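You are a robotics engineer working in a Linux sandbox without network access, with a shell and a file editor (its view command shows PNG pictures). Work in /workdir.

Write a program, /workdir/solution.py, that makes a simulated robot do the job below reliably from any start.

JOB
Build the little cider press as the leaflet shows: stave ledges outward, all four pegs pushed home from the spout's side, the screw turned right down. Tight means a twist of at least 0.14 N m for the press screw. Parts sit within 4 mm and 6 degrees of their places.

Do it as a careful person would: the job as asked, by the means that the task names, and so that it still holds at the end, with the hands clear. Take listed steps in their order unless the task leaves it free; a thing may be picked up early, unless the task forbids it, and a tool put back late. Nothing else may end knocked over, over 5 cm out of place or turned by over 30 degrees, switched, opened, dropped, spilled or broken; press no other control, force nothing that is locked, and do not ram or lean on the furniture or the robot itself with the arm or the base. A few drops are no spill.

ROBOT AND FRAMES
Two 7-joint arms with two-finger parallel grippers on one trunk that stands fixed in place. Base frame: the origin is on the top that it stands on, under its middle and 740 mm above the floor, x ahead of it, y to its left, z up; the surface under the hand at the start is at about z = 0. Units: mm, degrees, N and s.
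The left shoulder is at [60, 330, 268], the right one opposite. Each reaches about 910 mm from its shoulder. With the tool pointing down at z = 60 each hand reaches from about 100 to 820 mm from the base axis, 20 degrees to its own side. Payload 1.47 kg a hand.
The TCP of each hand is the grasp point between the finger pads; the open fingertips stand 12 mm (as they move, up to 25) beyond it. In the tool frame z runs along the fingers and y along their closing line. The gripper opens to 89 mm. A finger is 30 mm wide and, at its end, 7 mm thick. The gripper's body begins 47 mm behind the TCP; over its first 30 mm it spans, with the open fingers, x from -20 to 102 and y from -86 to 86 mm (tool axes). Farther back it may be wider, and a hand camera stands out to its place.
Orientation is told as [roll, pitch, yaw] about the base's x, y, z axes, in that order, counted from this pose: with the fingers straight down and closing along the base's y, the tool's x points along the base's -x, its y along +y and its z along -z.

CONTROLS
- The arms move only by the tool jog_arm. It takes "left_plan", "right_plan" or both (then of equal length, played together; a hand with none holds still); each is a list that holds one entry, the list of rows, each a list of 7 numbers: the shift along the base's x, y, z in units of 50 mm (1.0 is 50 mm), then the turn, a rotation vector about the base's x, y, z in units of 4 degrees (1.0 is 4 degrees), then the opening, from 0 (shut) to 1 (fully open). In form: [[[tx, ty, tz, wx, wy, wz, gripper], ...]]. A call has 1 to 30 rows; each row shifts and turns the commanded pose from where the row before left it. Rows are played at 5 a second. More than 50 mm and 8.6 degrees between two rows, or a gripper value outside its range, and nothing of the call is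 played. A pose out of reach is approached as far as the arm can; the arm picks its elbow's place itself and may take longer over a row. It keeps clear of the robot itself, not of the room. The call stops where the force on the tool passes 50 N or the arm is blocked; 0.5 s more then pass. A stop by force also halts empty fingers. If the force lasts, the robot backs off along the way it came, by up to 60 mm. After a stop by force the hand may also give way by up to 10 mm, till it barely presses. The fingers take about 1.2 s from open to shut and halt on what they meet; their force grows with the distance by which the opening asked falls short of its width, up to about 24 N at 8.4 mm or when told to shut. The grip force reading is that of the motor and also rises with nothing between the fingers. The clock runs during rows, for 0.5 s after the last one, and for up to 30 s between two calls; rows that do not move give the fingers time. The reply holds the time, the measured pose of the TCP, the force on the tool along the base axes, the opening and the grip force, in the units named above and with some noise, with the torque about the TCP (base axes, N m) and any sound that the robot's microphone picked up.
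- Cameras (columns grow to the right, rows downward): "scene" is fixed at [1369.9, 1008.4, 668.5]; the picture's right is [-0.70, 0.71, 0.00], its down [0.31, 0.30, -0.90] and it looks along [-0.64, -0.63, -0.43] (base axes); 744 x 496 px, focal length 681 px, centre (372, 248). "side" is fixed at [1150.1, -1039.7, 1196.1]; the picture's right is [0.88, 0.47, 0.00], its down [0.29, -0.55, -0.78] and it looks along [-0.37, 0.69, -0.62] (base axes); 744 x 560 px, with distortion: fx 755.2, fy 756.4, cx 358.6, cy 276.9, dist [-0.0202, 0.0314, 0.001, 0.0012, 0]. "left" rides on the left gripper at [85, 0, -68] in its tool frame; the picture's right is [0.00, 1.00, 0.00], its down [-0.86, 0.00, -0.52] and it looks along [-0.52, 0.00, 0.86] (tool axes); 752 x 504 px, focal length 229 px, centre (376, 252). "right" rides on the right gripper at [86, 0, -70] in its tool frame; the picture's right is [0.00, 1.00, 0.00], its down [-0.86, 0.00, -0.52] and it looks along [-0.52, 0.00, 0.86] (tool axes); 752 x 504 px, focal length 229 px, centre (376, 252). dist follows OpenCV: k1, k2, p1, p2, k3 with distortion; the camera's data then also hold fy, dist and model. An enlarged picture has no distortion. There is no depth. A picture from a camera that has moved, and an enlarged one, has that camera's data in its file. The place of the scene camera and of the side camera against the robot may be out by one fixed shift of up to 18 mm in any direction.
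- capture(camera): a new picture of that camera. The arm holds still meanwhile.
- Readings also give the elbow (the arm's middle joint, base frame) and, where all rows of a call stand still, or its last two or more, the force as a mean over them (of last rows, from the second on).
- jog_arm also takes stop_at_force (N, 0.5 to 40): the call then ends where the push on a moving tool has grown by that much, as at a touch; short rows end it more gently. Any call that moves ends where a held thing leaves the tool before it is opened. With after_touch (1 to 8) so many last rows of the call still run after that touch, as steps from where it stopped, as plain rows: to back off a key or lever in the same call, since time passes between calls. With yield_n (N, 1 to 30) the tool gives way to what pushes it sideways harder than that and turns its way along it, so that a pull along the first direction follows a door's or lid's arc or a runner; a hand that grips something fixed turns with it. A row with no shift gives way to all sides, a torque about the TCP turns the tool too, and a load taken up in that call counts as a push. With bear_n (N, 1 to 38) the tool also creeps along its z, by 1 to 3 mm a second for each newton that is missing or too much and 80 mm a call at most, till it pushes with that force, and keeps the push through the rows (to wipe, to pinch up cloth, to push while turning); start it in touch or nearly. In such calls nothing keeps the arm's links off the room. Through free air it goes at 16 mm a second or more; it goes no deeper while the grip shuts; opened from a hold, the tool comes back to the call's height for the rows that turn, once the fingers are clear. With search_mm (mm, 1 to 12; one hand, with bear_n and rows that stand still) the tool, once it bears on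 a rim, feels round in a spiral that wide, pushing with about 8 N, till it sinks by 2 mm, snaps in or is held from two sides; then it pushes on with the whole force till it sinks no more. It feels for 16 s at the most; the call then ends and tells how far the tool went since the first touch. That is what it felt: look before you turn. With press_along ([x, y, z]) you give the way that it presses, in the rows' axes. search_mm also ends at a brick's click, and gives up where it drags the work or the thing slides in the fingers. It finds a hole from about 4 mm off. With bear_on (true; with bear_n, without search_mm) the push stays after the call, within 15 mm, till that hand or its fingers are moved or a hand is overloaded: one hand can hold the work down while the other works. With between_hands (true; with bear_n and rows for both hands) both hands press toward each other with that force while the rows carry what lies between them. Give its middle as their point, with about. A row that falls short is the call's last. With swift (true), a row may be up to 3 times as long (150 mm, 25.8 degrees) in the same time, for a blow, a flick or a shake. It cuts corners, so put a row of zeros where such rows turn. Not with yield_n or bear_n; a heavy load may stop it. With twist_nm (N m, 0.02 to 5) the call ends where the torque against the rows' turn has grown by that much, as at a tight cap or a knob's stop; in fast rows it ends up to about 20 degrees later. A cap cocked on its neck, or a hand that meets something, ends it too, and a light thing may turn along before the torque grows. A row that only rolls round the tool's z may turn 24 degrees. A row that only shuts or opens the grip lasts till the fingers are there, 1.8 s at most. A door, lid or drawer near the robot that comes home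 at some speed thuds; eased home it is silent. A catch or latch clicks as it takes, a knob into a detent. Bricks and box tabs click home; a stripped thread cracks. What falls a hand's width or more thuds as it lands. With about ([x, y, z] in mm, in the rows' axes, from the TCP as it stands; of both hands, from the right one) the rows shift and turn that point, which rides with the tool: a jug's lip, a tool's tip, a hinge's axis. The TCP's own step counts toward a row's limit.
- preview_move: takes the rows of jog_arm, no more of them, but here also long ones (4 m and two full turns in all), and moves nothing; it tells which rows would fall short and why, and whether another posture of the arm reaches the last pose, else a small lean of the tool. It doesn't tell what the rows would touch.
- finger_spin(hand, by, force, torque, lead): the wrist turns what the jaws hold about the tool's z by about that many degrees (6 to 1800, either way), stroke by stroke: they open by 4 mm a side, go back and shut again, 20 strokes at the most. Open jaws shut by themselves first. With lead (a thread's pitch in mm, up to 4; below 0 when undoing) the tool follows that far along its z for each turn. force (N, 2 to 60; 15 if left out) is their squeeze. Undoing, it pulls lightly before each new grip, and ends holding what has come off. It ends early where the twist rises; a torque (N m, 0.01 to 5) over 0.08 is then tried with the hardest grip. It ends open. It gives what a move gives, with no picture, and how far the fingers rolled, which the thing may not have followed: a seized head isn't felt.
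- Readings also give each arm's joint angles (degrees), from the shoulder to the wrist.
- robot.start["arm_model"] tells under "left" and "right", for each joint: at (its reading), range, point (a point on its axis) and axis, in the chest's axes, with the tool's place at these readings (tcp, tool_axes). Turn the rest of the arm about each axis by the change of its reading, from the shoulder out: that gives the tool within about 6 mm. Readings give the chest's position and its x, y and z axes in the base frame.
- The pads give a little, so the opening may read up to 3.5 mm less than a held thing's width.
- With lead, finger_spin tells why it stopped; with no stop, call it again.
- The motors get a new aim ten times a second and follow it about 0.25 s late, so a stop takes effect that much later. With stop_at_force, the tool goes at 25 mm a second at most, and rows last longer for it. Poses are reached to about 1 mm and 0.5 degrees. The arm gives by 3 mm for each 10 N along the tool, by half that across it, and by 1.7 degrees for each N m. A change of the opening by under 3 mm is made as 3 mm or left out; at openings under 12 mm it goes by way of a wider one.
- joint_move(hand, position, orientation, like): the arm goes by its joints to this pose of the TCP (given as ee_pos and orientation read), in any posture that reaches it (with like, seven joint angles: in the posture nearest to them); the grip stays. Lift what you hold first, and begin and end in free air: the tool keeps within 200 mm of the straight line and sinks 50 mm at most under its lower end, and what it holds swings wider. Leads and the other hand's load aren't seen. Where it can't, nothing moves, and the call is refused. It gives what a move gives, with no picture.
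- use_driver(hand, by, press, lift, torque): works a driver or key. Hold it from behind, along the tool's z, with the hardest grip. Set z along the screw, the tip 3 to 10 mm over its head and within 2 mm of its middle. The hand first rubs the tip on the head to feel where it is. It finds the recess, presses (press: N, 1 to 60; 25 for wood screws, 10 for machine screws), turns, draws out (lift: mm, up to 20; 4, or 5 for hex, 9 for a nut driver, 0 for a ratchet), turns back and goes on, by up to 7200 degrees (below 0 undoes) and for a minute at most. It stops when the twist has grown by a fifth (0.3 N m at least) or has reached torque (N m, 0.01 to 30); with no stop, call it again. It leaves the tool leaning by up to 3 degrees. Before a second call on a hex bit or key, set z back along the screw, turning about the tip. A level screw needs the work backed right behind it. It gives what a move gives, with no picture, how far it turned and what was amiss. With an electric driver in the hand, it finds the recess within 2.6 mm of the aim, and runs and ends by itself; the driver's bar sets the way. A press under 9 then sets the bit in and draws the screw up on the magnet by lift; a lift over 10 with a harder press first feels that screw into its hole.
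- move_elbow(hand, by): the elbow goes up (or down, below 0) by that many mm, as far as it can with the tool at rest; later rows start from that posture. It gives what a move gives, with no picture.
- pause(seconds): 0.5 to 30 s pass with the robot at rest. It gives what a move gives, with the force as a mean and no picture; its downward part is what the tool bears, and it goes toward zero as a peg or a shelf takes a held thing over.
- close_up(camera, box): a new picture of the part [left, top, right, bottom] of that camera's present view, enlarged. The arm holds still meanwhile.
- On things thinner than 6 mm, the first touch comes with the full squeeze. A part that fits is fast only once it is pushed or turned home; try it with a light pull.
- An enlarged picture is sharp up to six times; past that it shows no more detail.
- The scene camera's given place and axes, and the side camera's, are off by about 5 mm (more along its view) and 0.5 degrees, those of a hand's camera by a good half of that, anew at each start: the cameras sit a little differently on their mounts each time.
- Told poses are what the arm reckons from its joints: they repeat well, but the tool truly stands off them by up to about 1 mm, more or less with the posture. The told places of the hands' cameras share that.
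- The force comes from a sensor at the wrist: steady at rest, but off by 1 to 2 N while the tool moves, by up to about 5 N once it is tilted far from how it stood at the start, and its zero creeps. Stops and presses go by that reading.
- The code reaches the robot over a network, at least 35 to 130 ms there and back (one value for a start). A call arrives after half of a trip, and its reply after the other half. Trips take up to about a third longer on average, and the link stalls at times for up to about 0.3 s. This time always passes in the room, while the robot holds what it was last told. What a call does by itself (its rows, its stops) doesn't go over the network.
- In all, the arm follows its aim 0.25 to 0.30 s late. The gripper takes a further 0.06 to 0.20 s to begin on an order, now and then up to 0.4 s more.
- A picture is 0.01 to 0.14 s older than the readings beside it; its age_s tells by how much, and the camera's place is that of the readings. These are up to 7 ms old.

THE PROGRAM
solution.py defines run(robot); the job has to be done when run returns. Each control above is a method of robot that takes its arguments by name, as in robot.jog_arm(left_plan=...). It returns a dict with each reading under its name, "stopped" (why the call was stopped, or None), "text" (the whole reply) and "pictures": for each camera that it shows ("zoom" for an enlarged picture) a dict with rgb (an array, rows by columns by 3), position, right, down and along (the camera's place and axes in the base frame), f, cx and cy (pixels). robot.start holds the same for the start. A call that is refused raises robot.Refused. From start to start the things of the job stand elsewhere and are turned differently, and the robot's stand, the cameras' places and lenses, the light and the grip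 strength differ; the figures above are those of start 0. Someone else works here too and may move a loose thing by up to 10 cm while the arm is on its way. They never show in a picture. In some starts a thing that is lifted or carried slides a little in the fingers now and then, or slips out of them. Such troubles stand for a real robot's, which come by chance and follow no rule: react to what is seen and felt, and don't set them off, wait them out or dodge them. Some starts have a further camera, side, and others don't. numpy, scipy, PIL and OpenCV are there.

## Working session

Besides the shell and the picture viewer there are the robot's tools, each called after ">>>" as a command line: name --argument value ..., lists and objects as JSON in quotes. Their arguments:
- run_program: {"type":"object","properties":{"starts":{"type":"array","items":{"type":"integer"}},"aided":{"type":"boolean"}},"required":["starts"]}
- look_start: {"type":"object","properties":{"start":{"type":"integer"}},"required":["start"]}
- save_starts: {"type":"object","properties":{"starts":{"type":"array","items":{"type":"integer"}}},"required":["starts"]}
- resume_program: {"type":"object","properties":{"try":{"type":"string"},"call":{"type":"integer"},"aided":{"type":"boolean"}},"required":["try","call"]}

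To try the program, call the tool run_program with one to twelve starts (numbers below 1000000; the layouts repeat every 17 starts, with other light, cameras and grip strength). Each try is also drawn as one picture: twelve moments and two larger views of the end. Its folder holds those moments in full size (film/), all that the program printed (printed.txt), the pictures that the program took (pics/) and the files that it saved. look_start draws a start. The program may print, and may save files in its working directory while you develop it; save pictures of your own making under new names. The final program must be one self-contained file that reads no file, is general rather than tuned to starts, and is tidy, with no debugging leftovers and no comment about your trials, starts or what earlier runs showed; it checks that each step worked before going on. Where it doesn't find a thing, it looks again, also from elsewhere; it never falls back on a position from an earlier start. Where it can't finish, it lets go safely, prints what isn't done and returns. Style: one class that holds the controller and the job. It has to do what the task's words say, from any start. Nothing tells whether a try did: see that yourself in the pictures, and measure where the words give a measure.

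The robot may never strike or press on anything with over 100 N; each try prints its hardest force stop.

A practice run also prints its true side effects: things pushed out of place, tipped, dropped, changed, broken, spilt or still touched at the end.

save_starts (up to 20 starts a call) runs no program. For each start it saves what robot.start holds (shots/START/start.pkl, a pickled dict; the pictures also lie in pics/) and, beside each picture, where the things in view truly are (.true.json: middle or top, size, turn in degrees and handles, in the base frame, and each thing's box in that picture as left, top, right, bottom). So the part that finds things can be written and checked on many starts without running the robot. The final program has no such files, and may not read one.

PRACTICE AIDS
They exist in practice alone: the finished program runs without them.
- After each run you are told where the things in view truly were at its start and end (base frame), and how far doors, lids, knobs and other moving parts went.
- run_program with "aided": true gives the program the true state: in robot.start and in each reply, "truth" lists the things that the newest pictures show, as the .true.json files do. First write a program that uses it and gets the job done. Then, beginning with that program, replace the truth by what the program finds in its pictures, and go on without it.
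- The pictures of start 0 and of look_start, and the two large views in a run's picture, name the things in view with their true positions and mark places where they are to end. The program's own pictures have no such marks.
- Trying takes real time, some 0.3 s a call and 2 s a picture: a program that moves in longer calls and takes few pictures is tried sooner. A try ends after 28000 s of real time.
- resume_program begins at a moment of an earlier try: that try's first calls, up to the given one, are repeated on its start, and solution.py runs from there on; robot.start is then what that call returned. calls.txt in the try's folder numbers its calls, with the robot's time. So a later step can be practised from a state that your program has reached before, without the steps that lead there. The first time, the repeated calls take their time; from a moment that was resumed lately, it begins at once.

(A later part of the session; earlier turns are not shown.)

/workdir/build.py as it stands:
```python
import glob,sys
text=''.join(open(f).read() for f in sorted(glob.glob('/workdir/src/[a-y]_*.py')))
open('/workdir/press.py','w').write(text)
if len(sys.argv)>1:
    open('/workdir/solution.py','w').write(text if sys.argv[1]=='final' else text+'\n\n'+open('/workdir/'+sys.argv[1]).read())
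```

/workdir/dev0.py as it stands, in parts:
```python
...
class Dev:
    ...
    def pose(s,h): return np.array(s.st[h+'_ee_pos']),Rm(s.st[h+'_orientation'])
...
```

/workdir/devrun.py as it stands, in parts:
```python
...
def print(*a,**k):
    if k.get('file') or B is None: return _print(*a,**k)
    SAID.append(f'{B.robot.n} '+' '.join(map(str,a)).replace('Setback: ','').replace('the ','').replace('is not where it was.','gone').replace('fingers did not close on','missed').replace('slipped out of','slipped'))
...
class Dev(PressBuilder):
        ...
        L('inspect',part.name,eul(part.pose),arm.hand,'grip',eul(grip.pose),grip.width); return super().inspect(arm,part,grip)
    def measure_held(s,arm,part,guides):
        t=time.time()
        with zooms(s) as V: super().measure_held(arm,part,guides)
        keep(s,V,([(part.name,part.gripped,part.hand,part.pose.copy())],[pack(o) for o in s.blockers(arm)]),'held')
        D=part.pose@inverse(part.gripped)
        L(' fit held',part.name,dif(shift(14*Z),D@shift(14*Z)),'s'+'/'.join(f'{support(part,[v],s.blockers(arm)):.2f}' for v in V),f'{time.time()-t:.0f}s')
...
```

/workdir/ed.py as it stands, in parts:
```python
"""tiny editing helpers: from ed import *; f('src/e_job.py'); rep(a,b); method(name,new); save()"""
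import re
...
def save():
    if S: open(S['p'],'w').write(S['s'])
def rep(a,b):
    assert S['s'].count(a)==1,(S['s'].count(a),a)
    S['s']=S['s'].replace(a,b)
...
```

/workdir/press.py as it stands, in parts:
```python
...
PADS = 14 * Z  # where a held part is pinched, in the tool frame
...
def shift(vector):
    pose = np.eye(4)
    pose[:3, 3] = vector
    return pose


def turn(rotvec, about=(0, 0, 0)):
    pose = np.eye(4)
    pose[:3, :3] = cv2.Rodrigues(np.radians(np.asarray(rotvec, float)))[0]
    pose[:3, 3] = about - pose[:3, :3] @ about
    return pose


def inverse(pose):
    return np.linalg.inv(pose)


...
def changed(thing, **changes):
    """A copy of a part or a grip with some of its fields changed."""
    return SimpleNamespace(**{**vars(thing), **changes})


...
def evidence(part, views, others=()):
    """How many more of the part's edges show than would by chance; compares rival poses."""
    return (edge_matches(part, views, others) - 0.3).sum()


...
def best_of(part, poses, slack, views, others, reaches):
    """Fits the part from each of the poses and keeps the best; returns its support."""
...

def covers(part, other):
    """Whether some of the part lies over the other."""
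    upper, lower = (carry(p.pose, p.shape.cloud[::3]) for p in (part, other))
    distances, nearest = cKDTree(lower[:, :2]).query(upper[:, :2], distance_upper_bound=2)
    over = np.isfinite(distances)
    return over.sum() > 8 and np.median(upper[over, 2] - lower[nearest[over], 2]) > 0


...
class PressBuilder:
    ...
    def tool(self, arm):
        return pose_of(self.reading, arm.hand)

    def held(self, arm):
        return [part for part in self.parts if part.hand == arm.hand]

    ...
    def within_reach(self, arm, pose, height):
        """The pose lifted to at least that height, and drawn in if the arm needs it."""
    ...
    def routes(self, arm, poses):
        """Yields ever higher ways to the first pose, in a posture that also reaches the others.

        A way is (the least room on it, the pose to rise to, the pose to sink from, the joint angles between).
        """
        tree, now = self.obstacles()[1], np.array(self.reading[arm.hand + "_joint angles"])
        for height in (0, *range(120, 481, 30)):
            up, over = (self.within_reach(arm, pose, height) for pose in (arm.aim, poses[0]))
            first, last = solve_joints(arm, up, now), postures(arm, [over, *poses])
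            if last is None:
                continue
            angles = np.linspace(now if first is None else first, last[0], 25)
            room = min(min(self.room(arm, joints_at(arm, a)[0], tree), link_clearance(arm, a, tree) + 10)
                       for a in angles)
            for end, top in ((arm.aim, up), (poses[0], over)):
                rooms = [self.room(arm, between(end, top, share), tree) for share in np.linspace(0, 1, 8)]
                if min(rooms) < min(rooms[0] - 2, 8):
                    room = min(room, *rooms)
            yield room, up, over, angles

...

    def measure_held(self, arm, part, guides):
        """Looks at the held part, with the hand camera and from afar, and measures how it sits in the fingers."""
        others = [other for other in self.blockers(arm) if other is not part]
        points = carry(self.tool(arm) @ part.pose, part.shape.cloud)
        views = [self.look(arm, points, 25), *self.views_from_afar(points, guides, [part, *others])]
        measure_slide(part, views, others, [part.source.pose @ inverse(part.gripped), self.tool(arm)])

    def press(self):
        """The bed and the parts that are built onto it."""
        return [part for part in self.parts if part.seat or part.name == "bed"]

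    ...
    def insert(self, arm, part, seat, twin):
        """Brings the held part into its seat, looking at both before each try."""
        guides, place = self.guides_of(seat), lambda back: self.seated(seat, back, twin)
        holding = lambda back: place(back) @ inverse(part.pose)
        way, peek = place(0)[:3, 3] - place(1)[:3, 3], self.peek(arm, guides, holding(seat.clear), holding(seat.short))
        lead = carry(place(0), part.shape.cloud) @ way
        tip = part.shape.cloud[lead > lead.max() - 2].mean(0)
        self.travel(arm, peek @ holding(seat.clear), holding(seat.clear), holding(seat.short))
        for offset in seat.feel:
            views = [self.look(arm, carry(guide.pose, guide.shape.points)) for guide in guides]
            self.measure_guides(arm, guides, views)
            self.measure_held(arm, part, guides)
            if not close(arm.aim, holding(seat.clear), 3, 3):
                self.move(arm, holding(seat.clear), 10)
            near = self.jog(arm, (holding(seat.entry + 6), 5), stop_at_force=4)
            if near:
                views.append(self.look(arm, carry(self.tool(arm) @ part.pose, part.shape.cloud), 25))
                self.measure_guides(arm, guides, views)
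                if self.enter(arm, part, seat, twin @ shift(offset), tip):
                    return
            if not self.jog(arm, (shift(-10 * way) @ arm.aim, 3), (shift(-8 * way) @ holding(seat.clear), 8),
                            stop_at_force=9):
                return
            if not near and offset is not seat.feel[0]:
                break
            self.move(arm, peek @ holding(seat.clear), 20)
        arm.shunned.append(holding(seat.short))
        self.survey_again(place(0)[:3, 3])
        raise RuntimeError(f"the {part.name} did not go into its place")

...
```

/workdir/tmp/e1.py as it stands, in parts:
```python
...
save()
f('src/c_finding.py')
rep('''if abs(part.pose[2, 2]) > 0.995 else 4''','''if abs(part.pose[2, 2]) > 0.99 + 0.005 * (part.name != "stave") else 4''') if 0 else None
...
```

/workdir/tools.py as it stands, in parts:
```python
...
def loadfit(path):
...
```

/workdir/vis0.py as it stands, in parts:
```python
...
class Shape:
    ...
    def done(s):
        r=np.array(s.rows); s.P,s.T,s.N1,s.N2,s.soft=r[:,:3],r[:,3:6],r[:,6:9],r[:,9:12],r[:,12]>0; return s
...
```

View /workdir/tmp/m1.png

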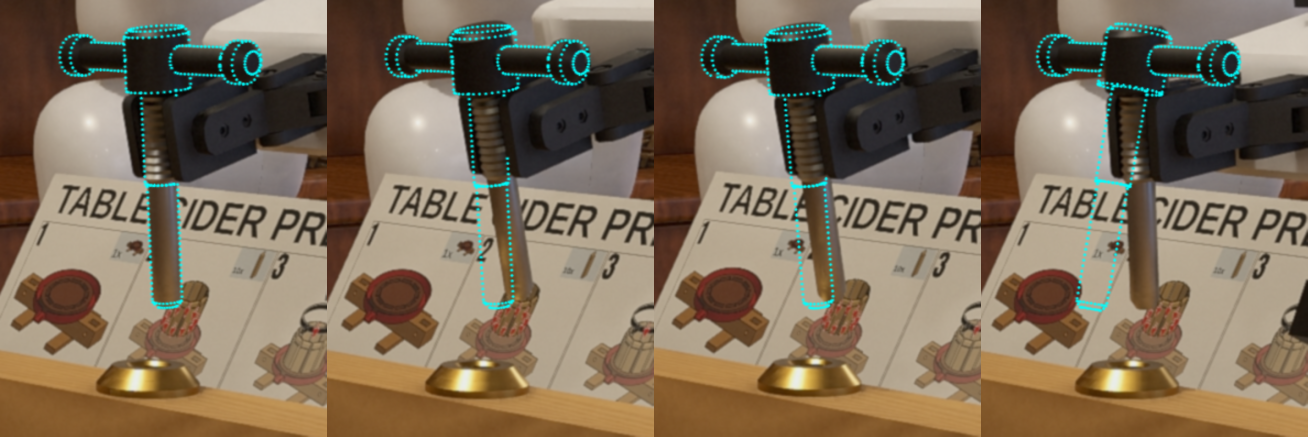

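```bash
cd /workdir && cat > tmp/e4.py <<'E'
from ed import *
f('src/c_finding.py')
rep('''def covers(part, other):''','''def measure_tilt(part, views, others):
    """Fits a held part that rocked as the fingers closed, if the pictures clearly show that."""
    poses = [turn(angle * Y, PADS + x * X) @ part.pose for angle in range(-18, 19, 3) for x in (-32, 0, 32)]
    rival = changed(part)
    best_of(rival, poses, [1.5, 0.5, 1.5, 0.15, 1.5, 0.15], views, others, (2, 1.5, 1, 0.7, 0.5, 0.4))
    if evidence(rival, views, others) > evidence(part, views, others) + 40:
        part.pose = rival.pose


def covers(part, other):''')
save()
f('src/e_job.py')
rep('''    def measure_held(self, arm, part, guides):''','''    def measure_held(self, arm, part, guides, in_doubt):''')
rep('''self.tool(arm)])

    def press(self):''','''self.tool(arm)])
        if in_doubt and len(views) > 1:
            measure_tilt(part, views, others)

    def press(self):''')
rep('''            self.measure_held(arm, part, guides)
''','''            self.measure_held(arm, part, guides, in_doubt=offset is not seat.feel[0])
''')
rep('''        A way is (the least room on it, the pose to rise to, the pose to sink from, the joint angles between).
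        """''','''        A way is (the least room on it, the pose to rise to, the pose over or under its end, the joint
        angles between). A load is kept low over the table where that can be done.
        """''')
rep('''        for height in (0, *range(120, 481, 30)):
            up, over = (self.within_reach(arm, pose, height) for pose in (arm.aim, poses[0]))''',
'''        lows = [(z, shift(min(z - poses[0][2, 3], 0) * Z) @ poses[0]) for z in (70, 95, 120) if self.held(arm)]
        for height, goal in lows + [(z, poses[0]) for z in (0, *range(120, 481, 30))]:
            up, over = (self.within_reach(arm, pose, height) for pose in (arm.aim, goal))''')
save()
E
./p tmp/e4.py && sed -i 's/def measure_held(s,arm,part,guides):/def measure_held(s,arm,part,guides,in_doubt):/; s/super().measure_held(arm,part,guides)/super().measure_held(arm,part,guides,in_doubt)/' devrun.py && ./p build.py && cat > tmp/t5.py <<'E'
from tools import *
from press import *
import glob,time,random
np.set_printoptions(precision=2,suppress=True,linewidth=200)
def dif(A,B):
    D=inverse(A)@B; return np.r_[D[:3,3],Rotation.from_matrix(D[:3,:3]).as_rotvec(degrees=True)].round(2)
random.seed(1)
fs=['runs/044_start217/fit%s_held.pkl'%n for n in ('0845','1128','0979','1303')]+random.sample(glob.glob('runs/044_start2[12][!7]/fit*held*'),60)
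n=0; t=time.time()
for f in fs:
    V,P,O=loadfit(f[5:]); p=P[0]; O=[o for o in O if not (o.name==p.name and o.hand)]; a=p.pose
    if len(V)<2: continue
    n+=1; e=[round(evidence(p,[v],O)) for v in V]; measure_tilt(p,V,O)
    if p.pose is not a or '217' in f: print(f[9:],p.name,e,[round(evidence(p,[v],O)) for v in V],dif(shift(PADS),p.pose@inverse(a)@shift(PADS)),flush=True)
print(n,time.time()-t)
E
timeout 500 ./p tmp/t5.py; ./lh 044_start214 150 190 170 | head -12
```

```text
start217/fit0845_held.pkl screw [87, 57] [80, 140] [-0.67  0.18 -3.26 -0.06  5.93  0.04]
start217/fit1128_held.pkl screw [108, 32] [155, 101] [  2.53  -0.06  -6.71  -0.02 -13.59   0.07]
start217/fit0979_held.pkl screw [114, 52] [157, 129] [  2.27  -0.    -6.2   -0.02 -12.35   0.12]
start217/fit1303_held.pkl screw [89, 61] [89, 61] [-0. -0.  0.  0. -0. -0.]
start219/fit0311_held.pkl stave [54, 16] [61, 69] [-3.    0.35  0.98  0.12 -0.05 -0.01]
62 82.42315149307251
150 # put stave right cost 0.5 [4]
160 #  enter True [-0.16  0.    0.38 -0.18 -0.14  0.2 ]
162 #  sits False short 11.0
162 # EXC the stave does not sit in its place
162 # inspect stave ([444.7, 140.8, 65.0], [-124.9, 0.1, 0.1]) right grip ([0.0, 0.0, 91.0], [90.0, 0.0, 180.0]) 11
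169 #  fit inspect stave [  0.27   0.37 -10.2   -0.02   0.01  -0.72] s0.65/0.75
169 # inspect stave ([444.9, 140.4, 54.8], [-125.6, 0.1, 0.1]) right grip ([0.0, 0.0, 91.0], [90.0, 0.0, 180.0]) 11
174 #  fit inspect stave [ 0.08  0.01 -0.22  0.02 -0.04  0.  ] s0.64/0.73
180 # put stave right cost 0.5 [4]
189 #  enter True [-0.21 -0.64  0.4  -0.15  0.2   0.09]
```

```bash
cd /workdir && ls && cat cfg.json && wc -l src/*.py
```

```text
__pycache__
ba.py
build.py
cfg.json
dev.py
dev0.py
dev1.py
devrun.py
devx.py
ed.py
lg
lh
lx
m2.py
m3.py
m4.py
m5.py
m6.py
m7.py
m_bed.py
map.py
ost.py
p
pics
press.py
runs
shots
show.py
show2.py
solution.py
src
start0
tmp
tools.py
vis0.py
{"calls":1400,"setbacks":13,"staves":0,"pegs":1,"big":2,"far":260}
   289 src/a_geometry.py
   251 src/b_vision.py
   285 src/c_finding.py
   290 src/d_arm.py
  1006 src/e_job.py
  2121 total
```

```bash
cd /workdir && diff -u tmp/src_041/d_arm.py src/d_arm.py | head -200
```

```text
(no output)
```

```bash
cd /workdir && ./p build.py final && wc solution.py && grep -n "^class " solution.py && awk 'length>120' solution.py | wc -l && diff -u tmp/src_041/e_job.py src/e_job.py | head -420
```

```text
  2121  13779 111729 solution.py
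1185:class PressBuilder:
0
--- tmp/src_041/e_job.py	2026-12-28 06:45:37.850481007 +0000
+++ src/e_job.py	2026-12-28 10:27:11.316674958 +0000
@@ -23,6 +23,11 @@
                            beyond=beyond, leeway=leeway, feel=feel)
 
 
+def twins_in(seat):
+    """The turns by which a part may sit differently in the seat; places on the table allow none."""
+    return KINDS[seat.name].twins if seat.host else [np.eye(4)]
+
+
 def peg_seats(host, height):
     return [make_seat("peg", shift([x, -24, height]) @ turn(-90 * X) @ turn(90 * Z), 54, 70, host, Y, 18, 0, 12,
                       [0 * X, *(1.5 * level(a) for a in (0, 180, 90, 270))]) for x in (-118, 118)]
@@ -147,11 +152,13 @@
     def routes(self, arm, poses):
         """Yields ever higher ways to the first pose, in a posture that also reaches the others.
 
-        A way is (the least room on it, the pose to rise to, the pose to sink from, the joint angles between).
+        A way is (the least room on it, the pose to rise to, the pose over or under its end, the joint
+        angles between). A load is kept low over the table where that can be done.
         """
         tree, now = self.obstacles()[1], np.array(self.reading[arm.hand + "_joint angles"])
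-        for height in (0, *range(120, 481, 30)):
-            up, over = (self.within_reach(arm, pose, height) for pose in (arm.aim, poses[0]))
+        lows = [(z, shift(min(z - poses[0][2, 3], 0) * Z) @ poses[0]) for z in (70, 95, 120) if self.held(arm)]
+        for height, goal in lows + [(z, poses[0]) for z in (0, *range(120, 481, 30))]:
+            up, over = (self.within_reach(arm, pose, height) for pose in (arm.aim, goal))
             first, last = solve_joints(arm, up, now), postures(arm, [over, *poses])
             if last is None:
                 continue
@@ -363,24 +370,25 @@
 
     def effort(self, arm, poses, gaps, points, tree):
         """What it costs to bring the gripper to the poses in turn; infinite where it cannot."""
-        cost, failures = 0.0, sum(any(close(pose, bad, 50, 20) for pose in poses) for bad in arm.shunned)
-        for tool, gap in zip(poses, gaps):
-            room = min(gripper_clearance(tool, gap, points), lowest_point(tool, gap))
-            if room < 0.3 or gripper_clearance(tool, gap, self.clutter, 25) < -1:
+        room, loose_room = min(map(lowest_point, poses, gaps)), 3
+        for tool, gap in zip(poses[::-1], gaps[::-1]):
+            if (room < 0.3 or (room := min(room, gripper_clearance(tool, gap, points))) < 0.3
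+                    or gripper_clearance(tool, gap, self.clutter, 25) < -1):
                 return np.inf
-            cost = max(cost, 0.3 * (4 - room), 0.8 * (3 - gripper_clearance(tool, gap, self.clutter, 3)))
+            loose_room = min(loose_room, gripper_clearance(tool, gap, self.clutter, 3))
+        failures = sum(any(close(pose, bad, 50, 20) for pose in poses) for bad in arm.shunned)
         angles = postures(arm, poses)
         if angles is None or failures > 1 or min(link_clearance(arm, a, tree) for a in angles) < 5:
             return np.inf
         margin, folding = np.min([angles - arm.limits[0], arm.limits[1] - angles]), np.max(angles, axis=0)[3]
         tight = max(10 - min(shoulder_clearance(arm, a, tree) for a in angles), 0)
         roofed = any(gripper_clearance(shift(z * Z) @ poses[0], gaps[0], points, 2) < 4 for z in (40, 80, 120, 160))
-        return (cost + 0.1 * max(20 - margin, 0) + 3 * (margin < 3) + 0.3 * max(folding - 135, 0)
-                + 6 * failures + 8 * roofed + tight)
+        return (max(0.3 * (4 - room), 0.8 * (3 - loose_room)) + 0.1 * max(20 - margin, 0) + 3 * (margin < 3)
+                + 0.3 * max(folding - 135, 0) + 6 * failures + 8 * roofed + tight)
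 
     def pick_effort(self, arm, part, grip, points, tree):
         tool = part.pose @ grip.pose
-        if lowest_point(tool, grip.width) < cloud(part)[:, 2].min() + 1:
+        if lowest_point(tool, grip.width) < (part.shape.cloud @ part.pose[2, :3]).min() + part.pose[2, 3] + 1:
             return np.inf
         poses = [tool @ shift(-back * Z) for back in (80, 50, 20, 0)] + [shift(45 * Z) @ tool]
         return self.effort(arm, poses, [grip.width + SPARE_GAP] * 4 + [grip.width], points, tree)
@@ -395,7 +403,10 @@
         return cost
 
     def plans(self, part, seats):
-        """Yields ways to bring the part to one of the seats, best first; early seats are preferred."""
+        """Yields ways to bring the part to one of the seats, best first.
+
+        Early seats are preferred; those that are struck from the list meanwhile are passed over.
+        """
         points, tree = self.obstacles(part)
         order, queue = itertools.count(), []
 
@@ -412,6 +423,8 @@
                     offer(grip_cost(grip, part.misses) + 3 * arm.parked, arm=arm, grip=grip)
         while queue:
             cost, _, choice = heapq.heappop(queue)
+            if "seat" in choice and not any(choice["seat"] is seat for seat in seats):
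+                continue
             if "checked" in choice:
                 yield SimpleNamespace(cost=cost, **choice)
             elif "seat" in choice:
@@ -419,11 +432,14 @@
             else:
                 cost += 0 if part.hand else self.pick_effort(part=part, points=points, tree=tree, **choice)
                 for rank, seat in enumerate(seats):
-                    for twin in KINDS[part.name].twins if seat.host else [np.eye(4)]:
+                    for twin in twins_in(seat):
                         offer(cost + 0.5 * rank ** 0.7, seat=seat, twin=twin, **choice)
 
     def spare_seats(self, part):
-        """Places on the bare table where the part can be put down, the handiest first."""
+        """Places on the bare table where the part can be put down, the handiest first.
+
+        The last of them leave it tilted as it lay, so that it settles when it is let go.
+        """
         taken = cKDTree(self.obstacles(part)[1].data[:, :2])
         bare = cKDTree(self.table[:, :2])
         here = self.arms[part.hand].aim[:3, 3] if part.hand else middle(part)
@@ -432,7 +448,8 @@
             spots = spots[np.linalg.norm(spots - arm.points[0, :2], axis=1) > 200 + part.shape.radius]
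         margins = np.array([level(a)[:2] * 35 for a in range(0, 360, 45)])
         seats = []
-        for rest in KINDS[part.name].aside:
+        lay = part.source.pose if part.hand else part.pose
+        for rest in [*KINDS[part.name].aside, shift(-lay[:3, 3]) @ lay]:
             found = []
             for yaw in range(0, 360, 45):
                 pose = turn(yaw * Z) @ rest @ shift(-part.shape.middle)
@@ -451,22 +468,52 @@
                       for _, pose in sorted(found, key=lambda f: f[0])]
         return seats
 
+    def onward_test(self, part, seats):
+        """A test of whether the part, once put down in some pose, could be brought to one of the seats."""
+        (points, tree), grips = self.obstacles(part), GRIPS[part.name]
+
+        @functools.cache
+        def arrives(hand, k):
+            return any(np.isfinite(self.place_effort(self.arms[hand], seat, twin, grips[k], points, tree))
+                       for seat in seats for twin in twins_in(seat))
+
+        return lambda pose: any(
+            lowest_point(pose @ grip.pose, grip.width) > 1 and arrives(hand, k)
+            and np.isfinite(self.pick_effort(arm, changed(part, pose=pose), grip, points, tree))
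+            for k, grip in enumerate(grips) for hand, arm in self.arms.items())
+
     def plan_aside(self, part, seats):
-        """A way to put the part down, if possible such that it can go on to one of the seats."""
-        others, fallback, tried = [other for other in self.parts if other is not part], None, []
-        for choice in self.plans(part, self.spare_seats(part)):
-            if any(choice.seat is seat for seat in tried):
-                continue
-            tried.append(choice.seat)
-            fallback = fallback or choice
-            everything, self.parts = self.parts, others
-            onward = next(self.plans(make_part(part.name, choice.seat.pose), seats), None)
-            self.parts = everything
-            if onward or not seats:
+        """A way to put the part down, such that it can go on to one of the seats or at least be turned over."""
+        spare, choices = self.spare_seats(part), []
+        handy = [seat for seat in spare if np.allclose(seat.pose[2, :3], KINDS[part.name].aside[0][2, :3])]
+        seatable, turnable = self.onward_test(part, seats), self.onward_test(part, handy)
+        for choice in self.plans(part, spare):
+            if not seats or seatable(choice.seat.pose):
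                 return choice
-            if len(tried) == 25:
-                break
-        return fallback
+            choices.append(choice)
+            spare[:] = [seat for seat in spare if not close(seat.pose, choice.seat.pose, 150, 10)]
+        self.rng.shuffle(choices)
+        return next(itertools.chain((choice for choice in choices if turnable(choice.seat.pose)), choices), None)
+
+    def plan_shove(self, part):
+        """A push along a lying part, with the shut fingers, that leaves it free on the bare table."""
+        points, tree = self.obstacles(part)
+        body, bare, choices = cloud(part), cKDTree(self.table[:, :2]), []
+        higher = cKDTree(tree.data[tree.data[:, 2] > body[:, 2].min() + 4])
+        for side, far in itertools.product((0, 180) if abs(part.pose[2, 2]) < 0.5 else (), range(40, 201, 20)):
+            way = level(heading(part.pose[:3, 2]) + side)
+            rear, front = (body[body @ end > max(body @ end) - 8] for end in (-way, way))
+            track = np.linspace(front.mean(0), front.mean(0) + (far + 25) * way, 50)
+            if higher.query(track)[0].min() < 7 or bare.query(track[-1, :2])[0] > 20:
+                continue
+            spot = np.r_[rear.mean(0)[:2], rear[:, 2].min() + 4 + fingertip(0)] - 25 * way
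+            crowding = min(len(tree.query_ball_point(middle(part) + far * way, 35)), 100)
+            for arm, spin in itertools.product(self.arms.values(), (0, 180)):
+                tool = pointing_down(spot, heading(way) + spin)
+                poses = [shift(offset) @ tool for offset in (50 * Z, 0 * Z, far / 2 * way, (far + 6) * way)]
+                cost = self.effort(arm, poses, [0] * 4, points, tree) + far / 20 + crowding / 5 + spin / 60
+                choices += [SimpleNamespace(cost=cost, arm=arm, poses=poses, way=way)] * int(np.isfinite(cost))
+        return min(choices, key=lambda choice: choice.cost, default=None)
 
     # -------------------------------------------------------------------- handling
 
@@ -509,16 +556,33 @@
             self.lose(part)
             raise RuntimeError(f"the {part.name} is not where it was")
 
+    def work_free(self, part):
+        """Pushes a part that cannot be gripped out into the open, or else forgets it to seek it anew."""
+        self.felt, part.misses = self.felt[:0], []
+        if choice := self.plan_shove(part):
+            self.inspect(choice.arm, part, SimpleNamespace(pose=inverse(part.pose) @ choice.poses[1], width=0))
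+            choice = self.plan_shove(part)
+        if not choice:
+            self.doubts.append(middle(part))
+            return self.lose(part)
+        arm, (above, behind, _, end) = choice.arm, choice.poses
+        self.travel(arm, *choice.poses)
+        self.set_gap(arm, 0)
+        if self.jog(arm, (behind, 5), stop_at_force=4):
+            self.jog(arm, (end, 5), stop_at_force=3)
+        part.pose = shift(max((arm.aim - behind)[:3, 3] @ choice.way - 6, 0) * choice.way) @ part.pose
+        self.jog(arm, (shift(-4 * choice.way) @ arm.aim, 5), (shift(50 * Z - 4 * choice.way) @ arm.aim, 20))
+        self.set_gap(arm, 30)
+        self.survey_again(middle(part))
+
     def take(self, part, planner):
         """Looks at the part, plans again where that shows it otherwise, and lifts it."""
         for _ in range(3):
             square(part)
             choice, expected = planner(), part.pose
             if not choice:
-                self.doubts.append(middle(part))
-                self.felt = self.felt[:0]
-                self.lose(part)
-                raise RuntimeError(f"the {part.name} cannot be gripped")
+                self.work_free(part)
+                raise RuntimeError(f"the {part.name} cannot be gripped where it was")
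             self.inspect(choice.arm, part, choice.grip)
             square(part)
             if close(expected @ choice.grip.pose, part.pose @ choice.grip.pose, 6, 8):
@@ -527,6 +591,7 @@
             raise RuntimeError(f"the {part.name} could not be measured")
         arm, tool = choice.arm, part.pose @ choice.grip.pose
         self.move(arm, tool @ shift(-45 * Z))
+        idle = self.reading[arm.hand + "_ft_force"][2]
         self.jog(arm, (tool, 5), stop_at_force=5)
         error = carry(inverse(self.tool(arm)), tool[:3, 3])
         landed = not self.reading["stopped"] or error[2] < choice.grip.spare + 0.5
@@ -541,16 +606,16 @@
         part.source = make_seat(part.name, part.pose, 0, 45, None)
         part.pose = part.gripped = shift(error * [1, 0, 1]) @ inverse(choice.grip.pose)
         part.hand, self.felt = arm.hand, self.felt[:0]
-        if not self.lift(arm, part):
+        if not self.lift(arm, part, idle):
             self.jog(arm, (tool, 3), stop_at_force=4)
             self.let_go(arm, part)
             self.note_miss(part, choice.grip)
             raise RuntimeError(f"the {part.name} is caught")
         return choice
 
-    def lift(self, arm, part):
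-        """Lifts the gripped part in stages; tells whether it weighs no more than it should."""
-        start, idle, weight = arm.aim, self.reading[arm.hand + "_ft_force"][2], WEIGHTS[part.name]
+    def lift(self, arm, part, idle):
+        """Lifts the gripped part in stages; tells whether it adds no more than its weight to the idle force."""
+        start, weight = arm.aim, WEIGHTS[part.name]
         return all(self.jog(arm, (shift(height * Z) @ start, step), stop_at_force=weight + 6)
                    and idle - self.reading[arm.hand + "_ft_force"][2] < weight + 2.5
                    for height, step in ((8, 2), (45, 5)))
@@ -575,12 +640,14 @@
             raise RuntimeError(f"the {guides[0].name} is not where it was")
         self.move_press(trials[0].pose @ inverse(guides[0].pose))
 
-    def measure_held(self, arm, part, guides):
+    def measure_held(self, arm, part, guides, in_doubt):
         """Looks at the held part, with the hand camera and from afar, and measures how it sits in the fingers."""
         others = [other for other in self.blockers(arm) if other is not part]
         points = carry(self.tool(arm) @ part.pose, part.shape.cloud)
         views = [self.look(arm, points, 25), *self.views_from_afar(points, guides, [part, *others])]
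         measure_slide(part, views, others, [part.source.pose @ inverse(part.gripped), self.tool(arm)])
+        if in_doubt and len(views) > 1:
+            measure_tilt(part, views, others)
 
     def press(self):
         """The bed and the parts that are built onto it."""
@@ -624,7 +691,7 @@
         for offset in seat.feel:
             views = [self.look(arm, carry(guide.pose, guide.shape.points)) for guide in guides]
             self.measure_guides(arm, guides, views)
-            self.measure_held(arm, part, guides)
+            self.measure_held(arm, part, guides, in_doubt=offset is not seat.feel[0])
             if not close(arm.aim, holding(seat.clear), 3, 3):
                 self.move(arm, holding(seat.clear), 10)
             near = self.jog(arm, (holding(seat.entry + 6), 5), stop_at_force=4)
```

```bash
cd /workdir && cp solution.py tmp/solution_045.py && rm -rf tmp/src_045 && cp -r src tmp/src_045 && ./p -c "
import ast,sys
ast.parse(open('solution.py').read()); print('ok')
import solution; print(solution.run)
" && grep -n "print(" solution.py && grep -n "open(" solution.py | head
```

```text
ok
<function run at 0x7f101eb84040>
2060:            print(f"Setback: {problem}.")
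2117:        print(f"Not done: {', '.join(self.undone())}." if self.undone() else "The press is built.")
```

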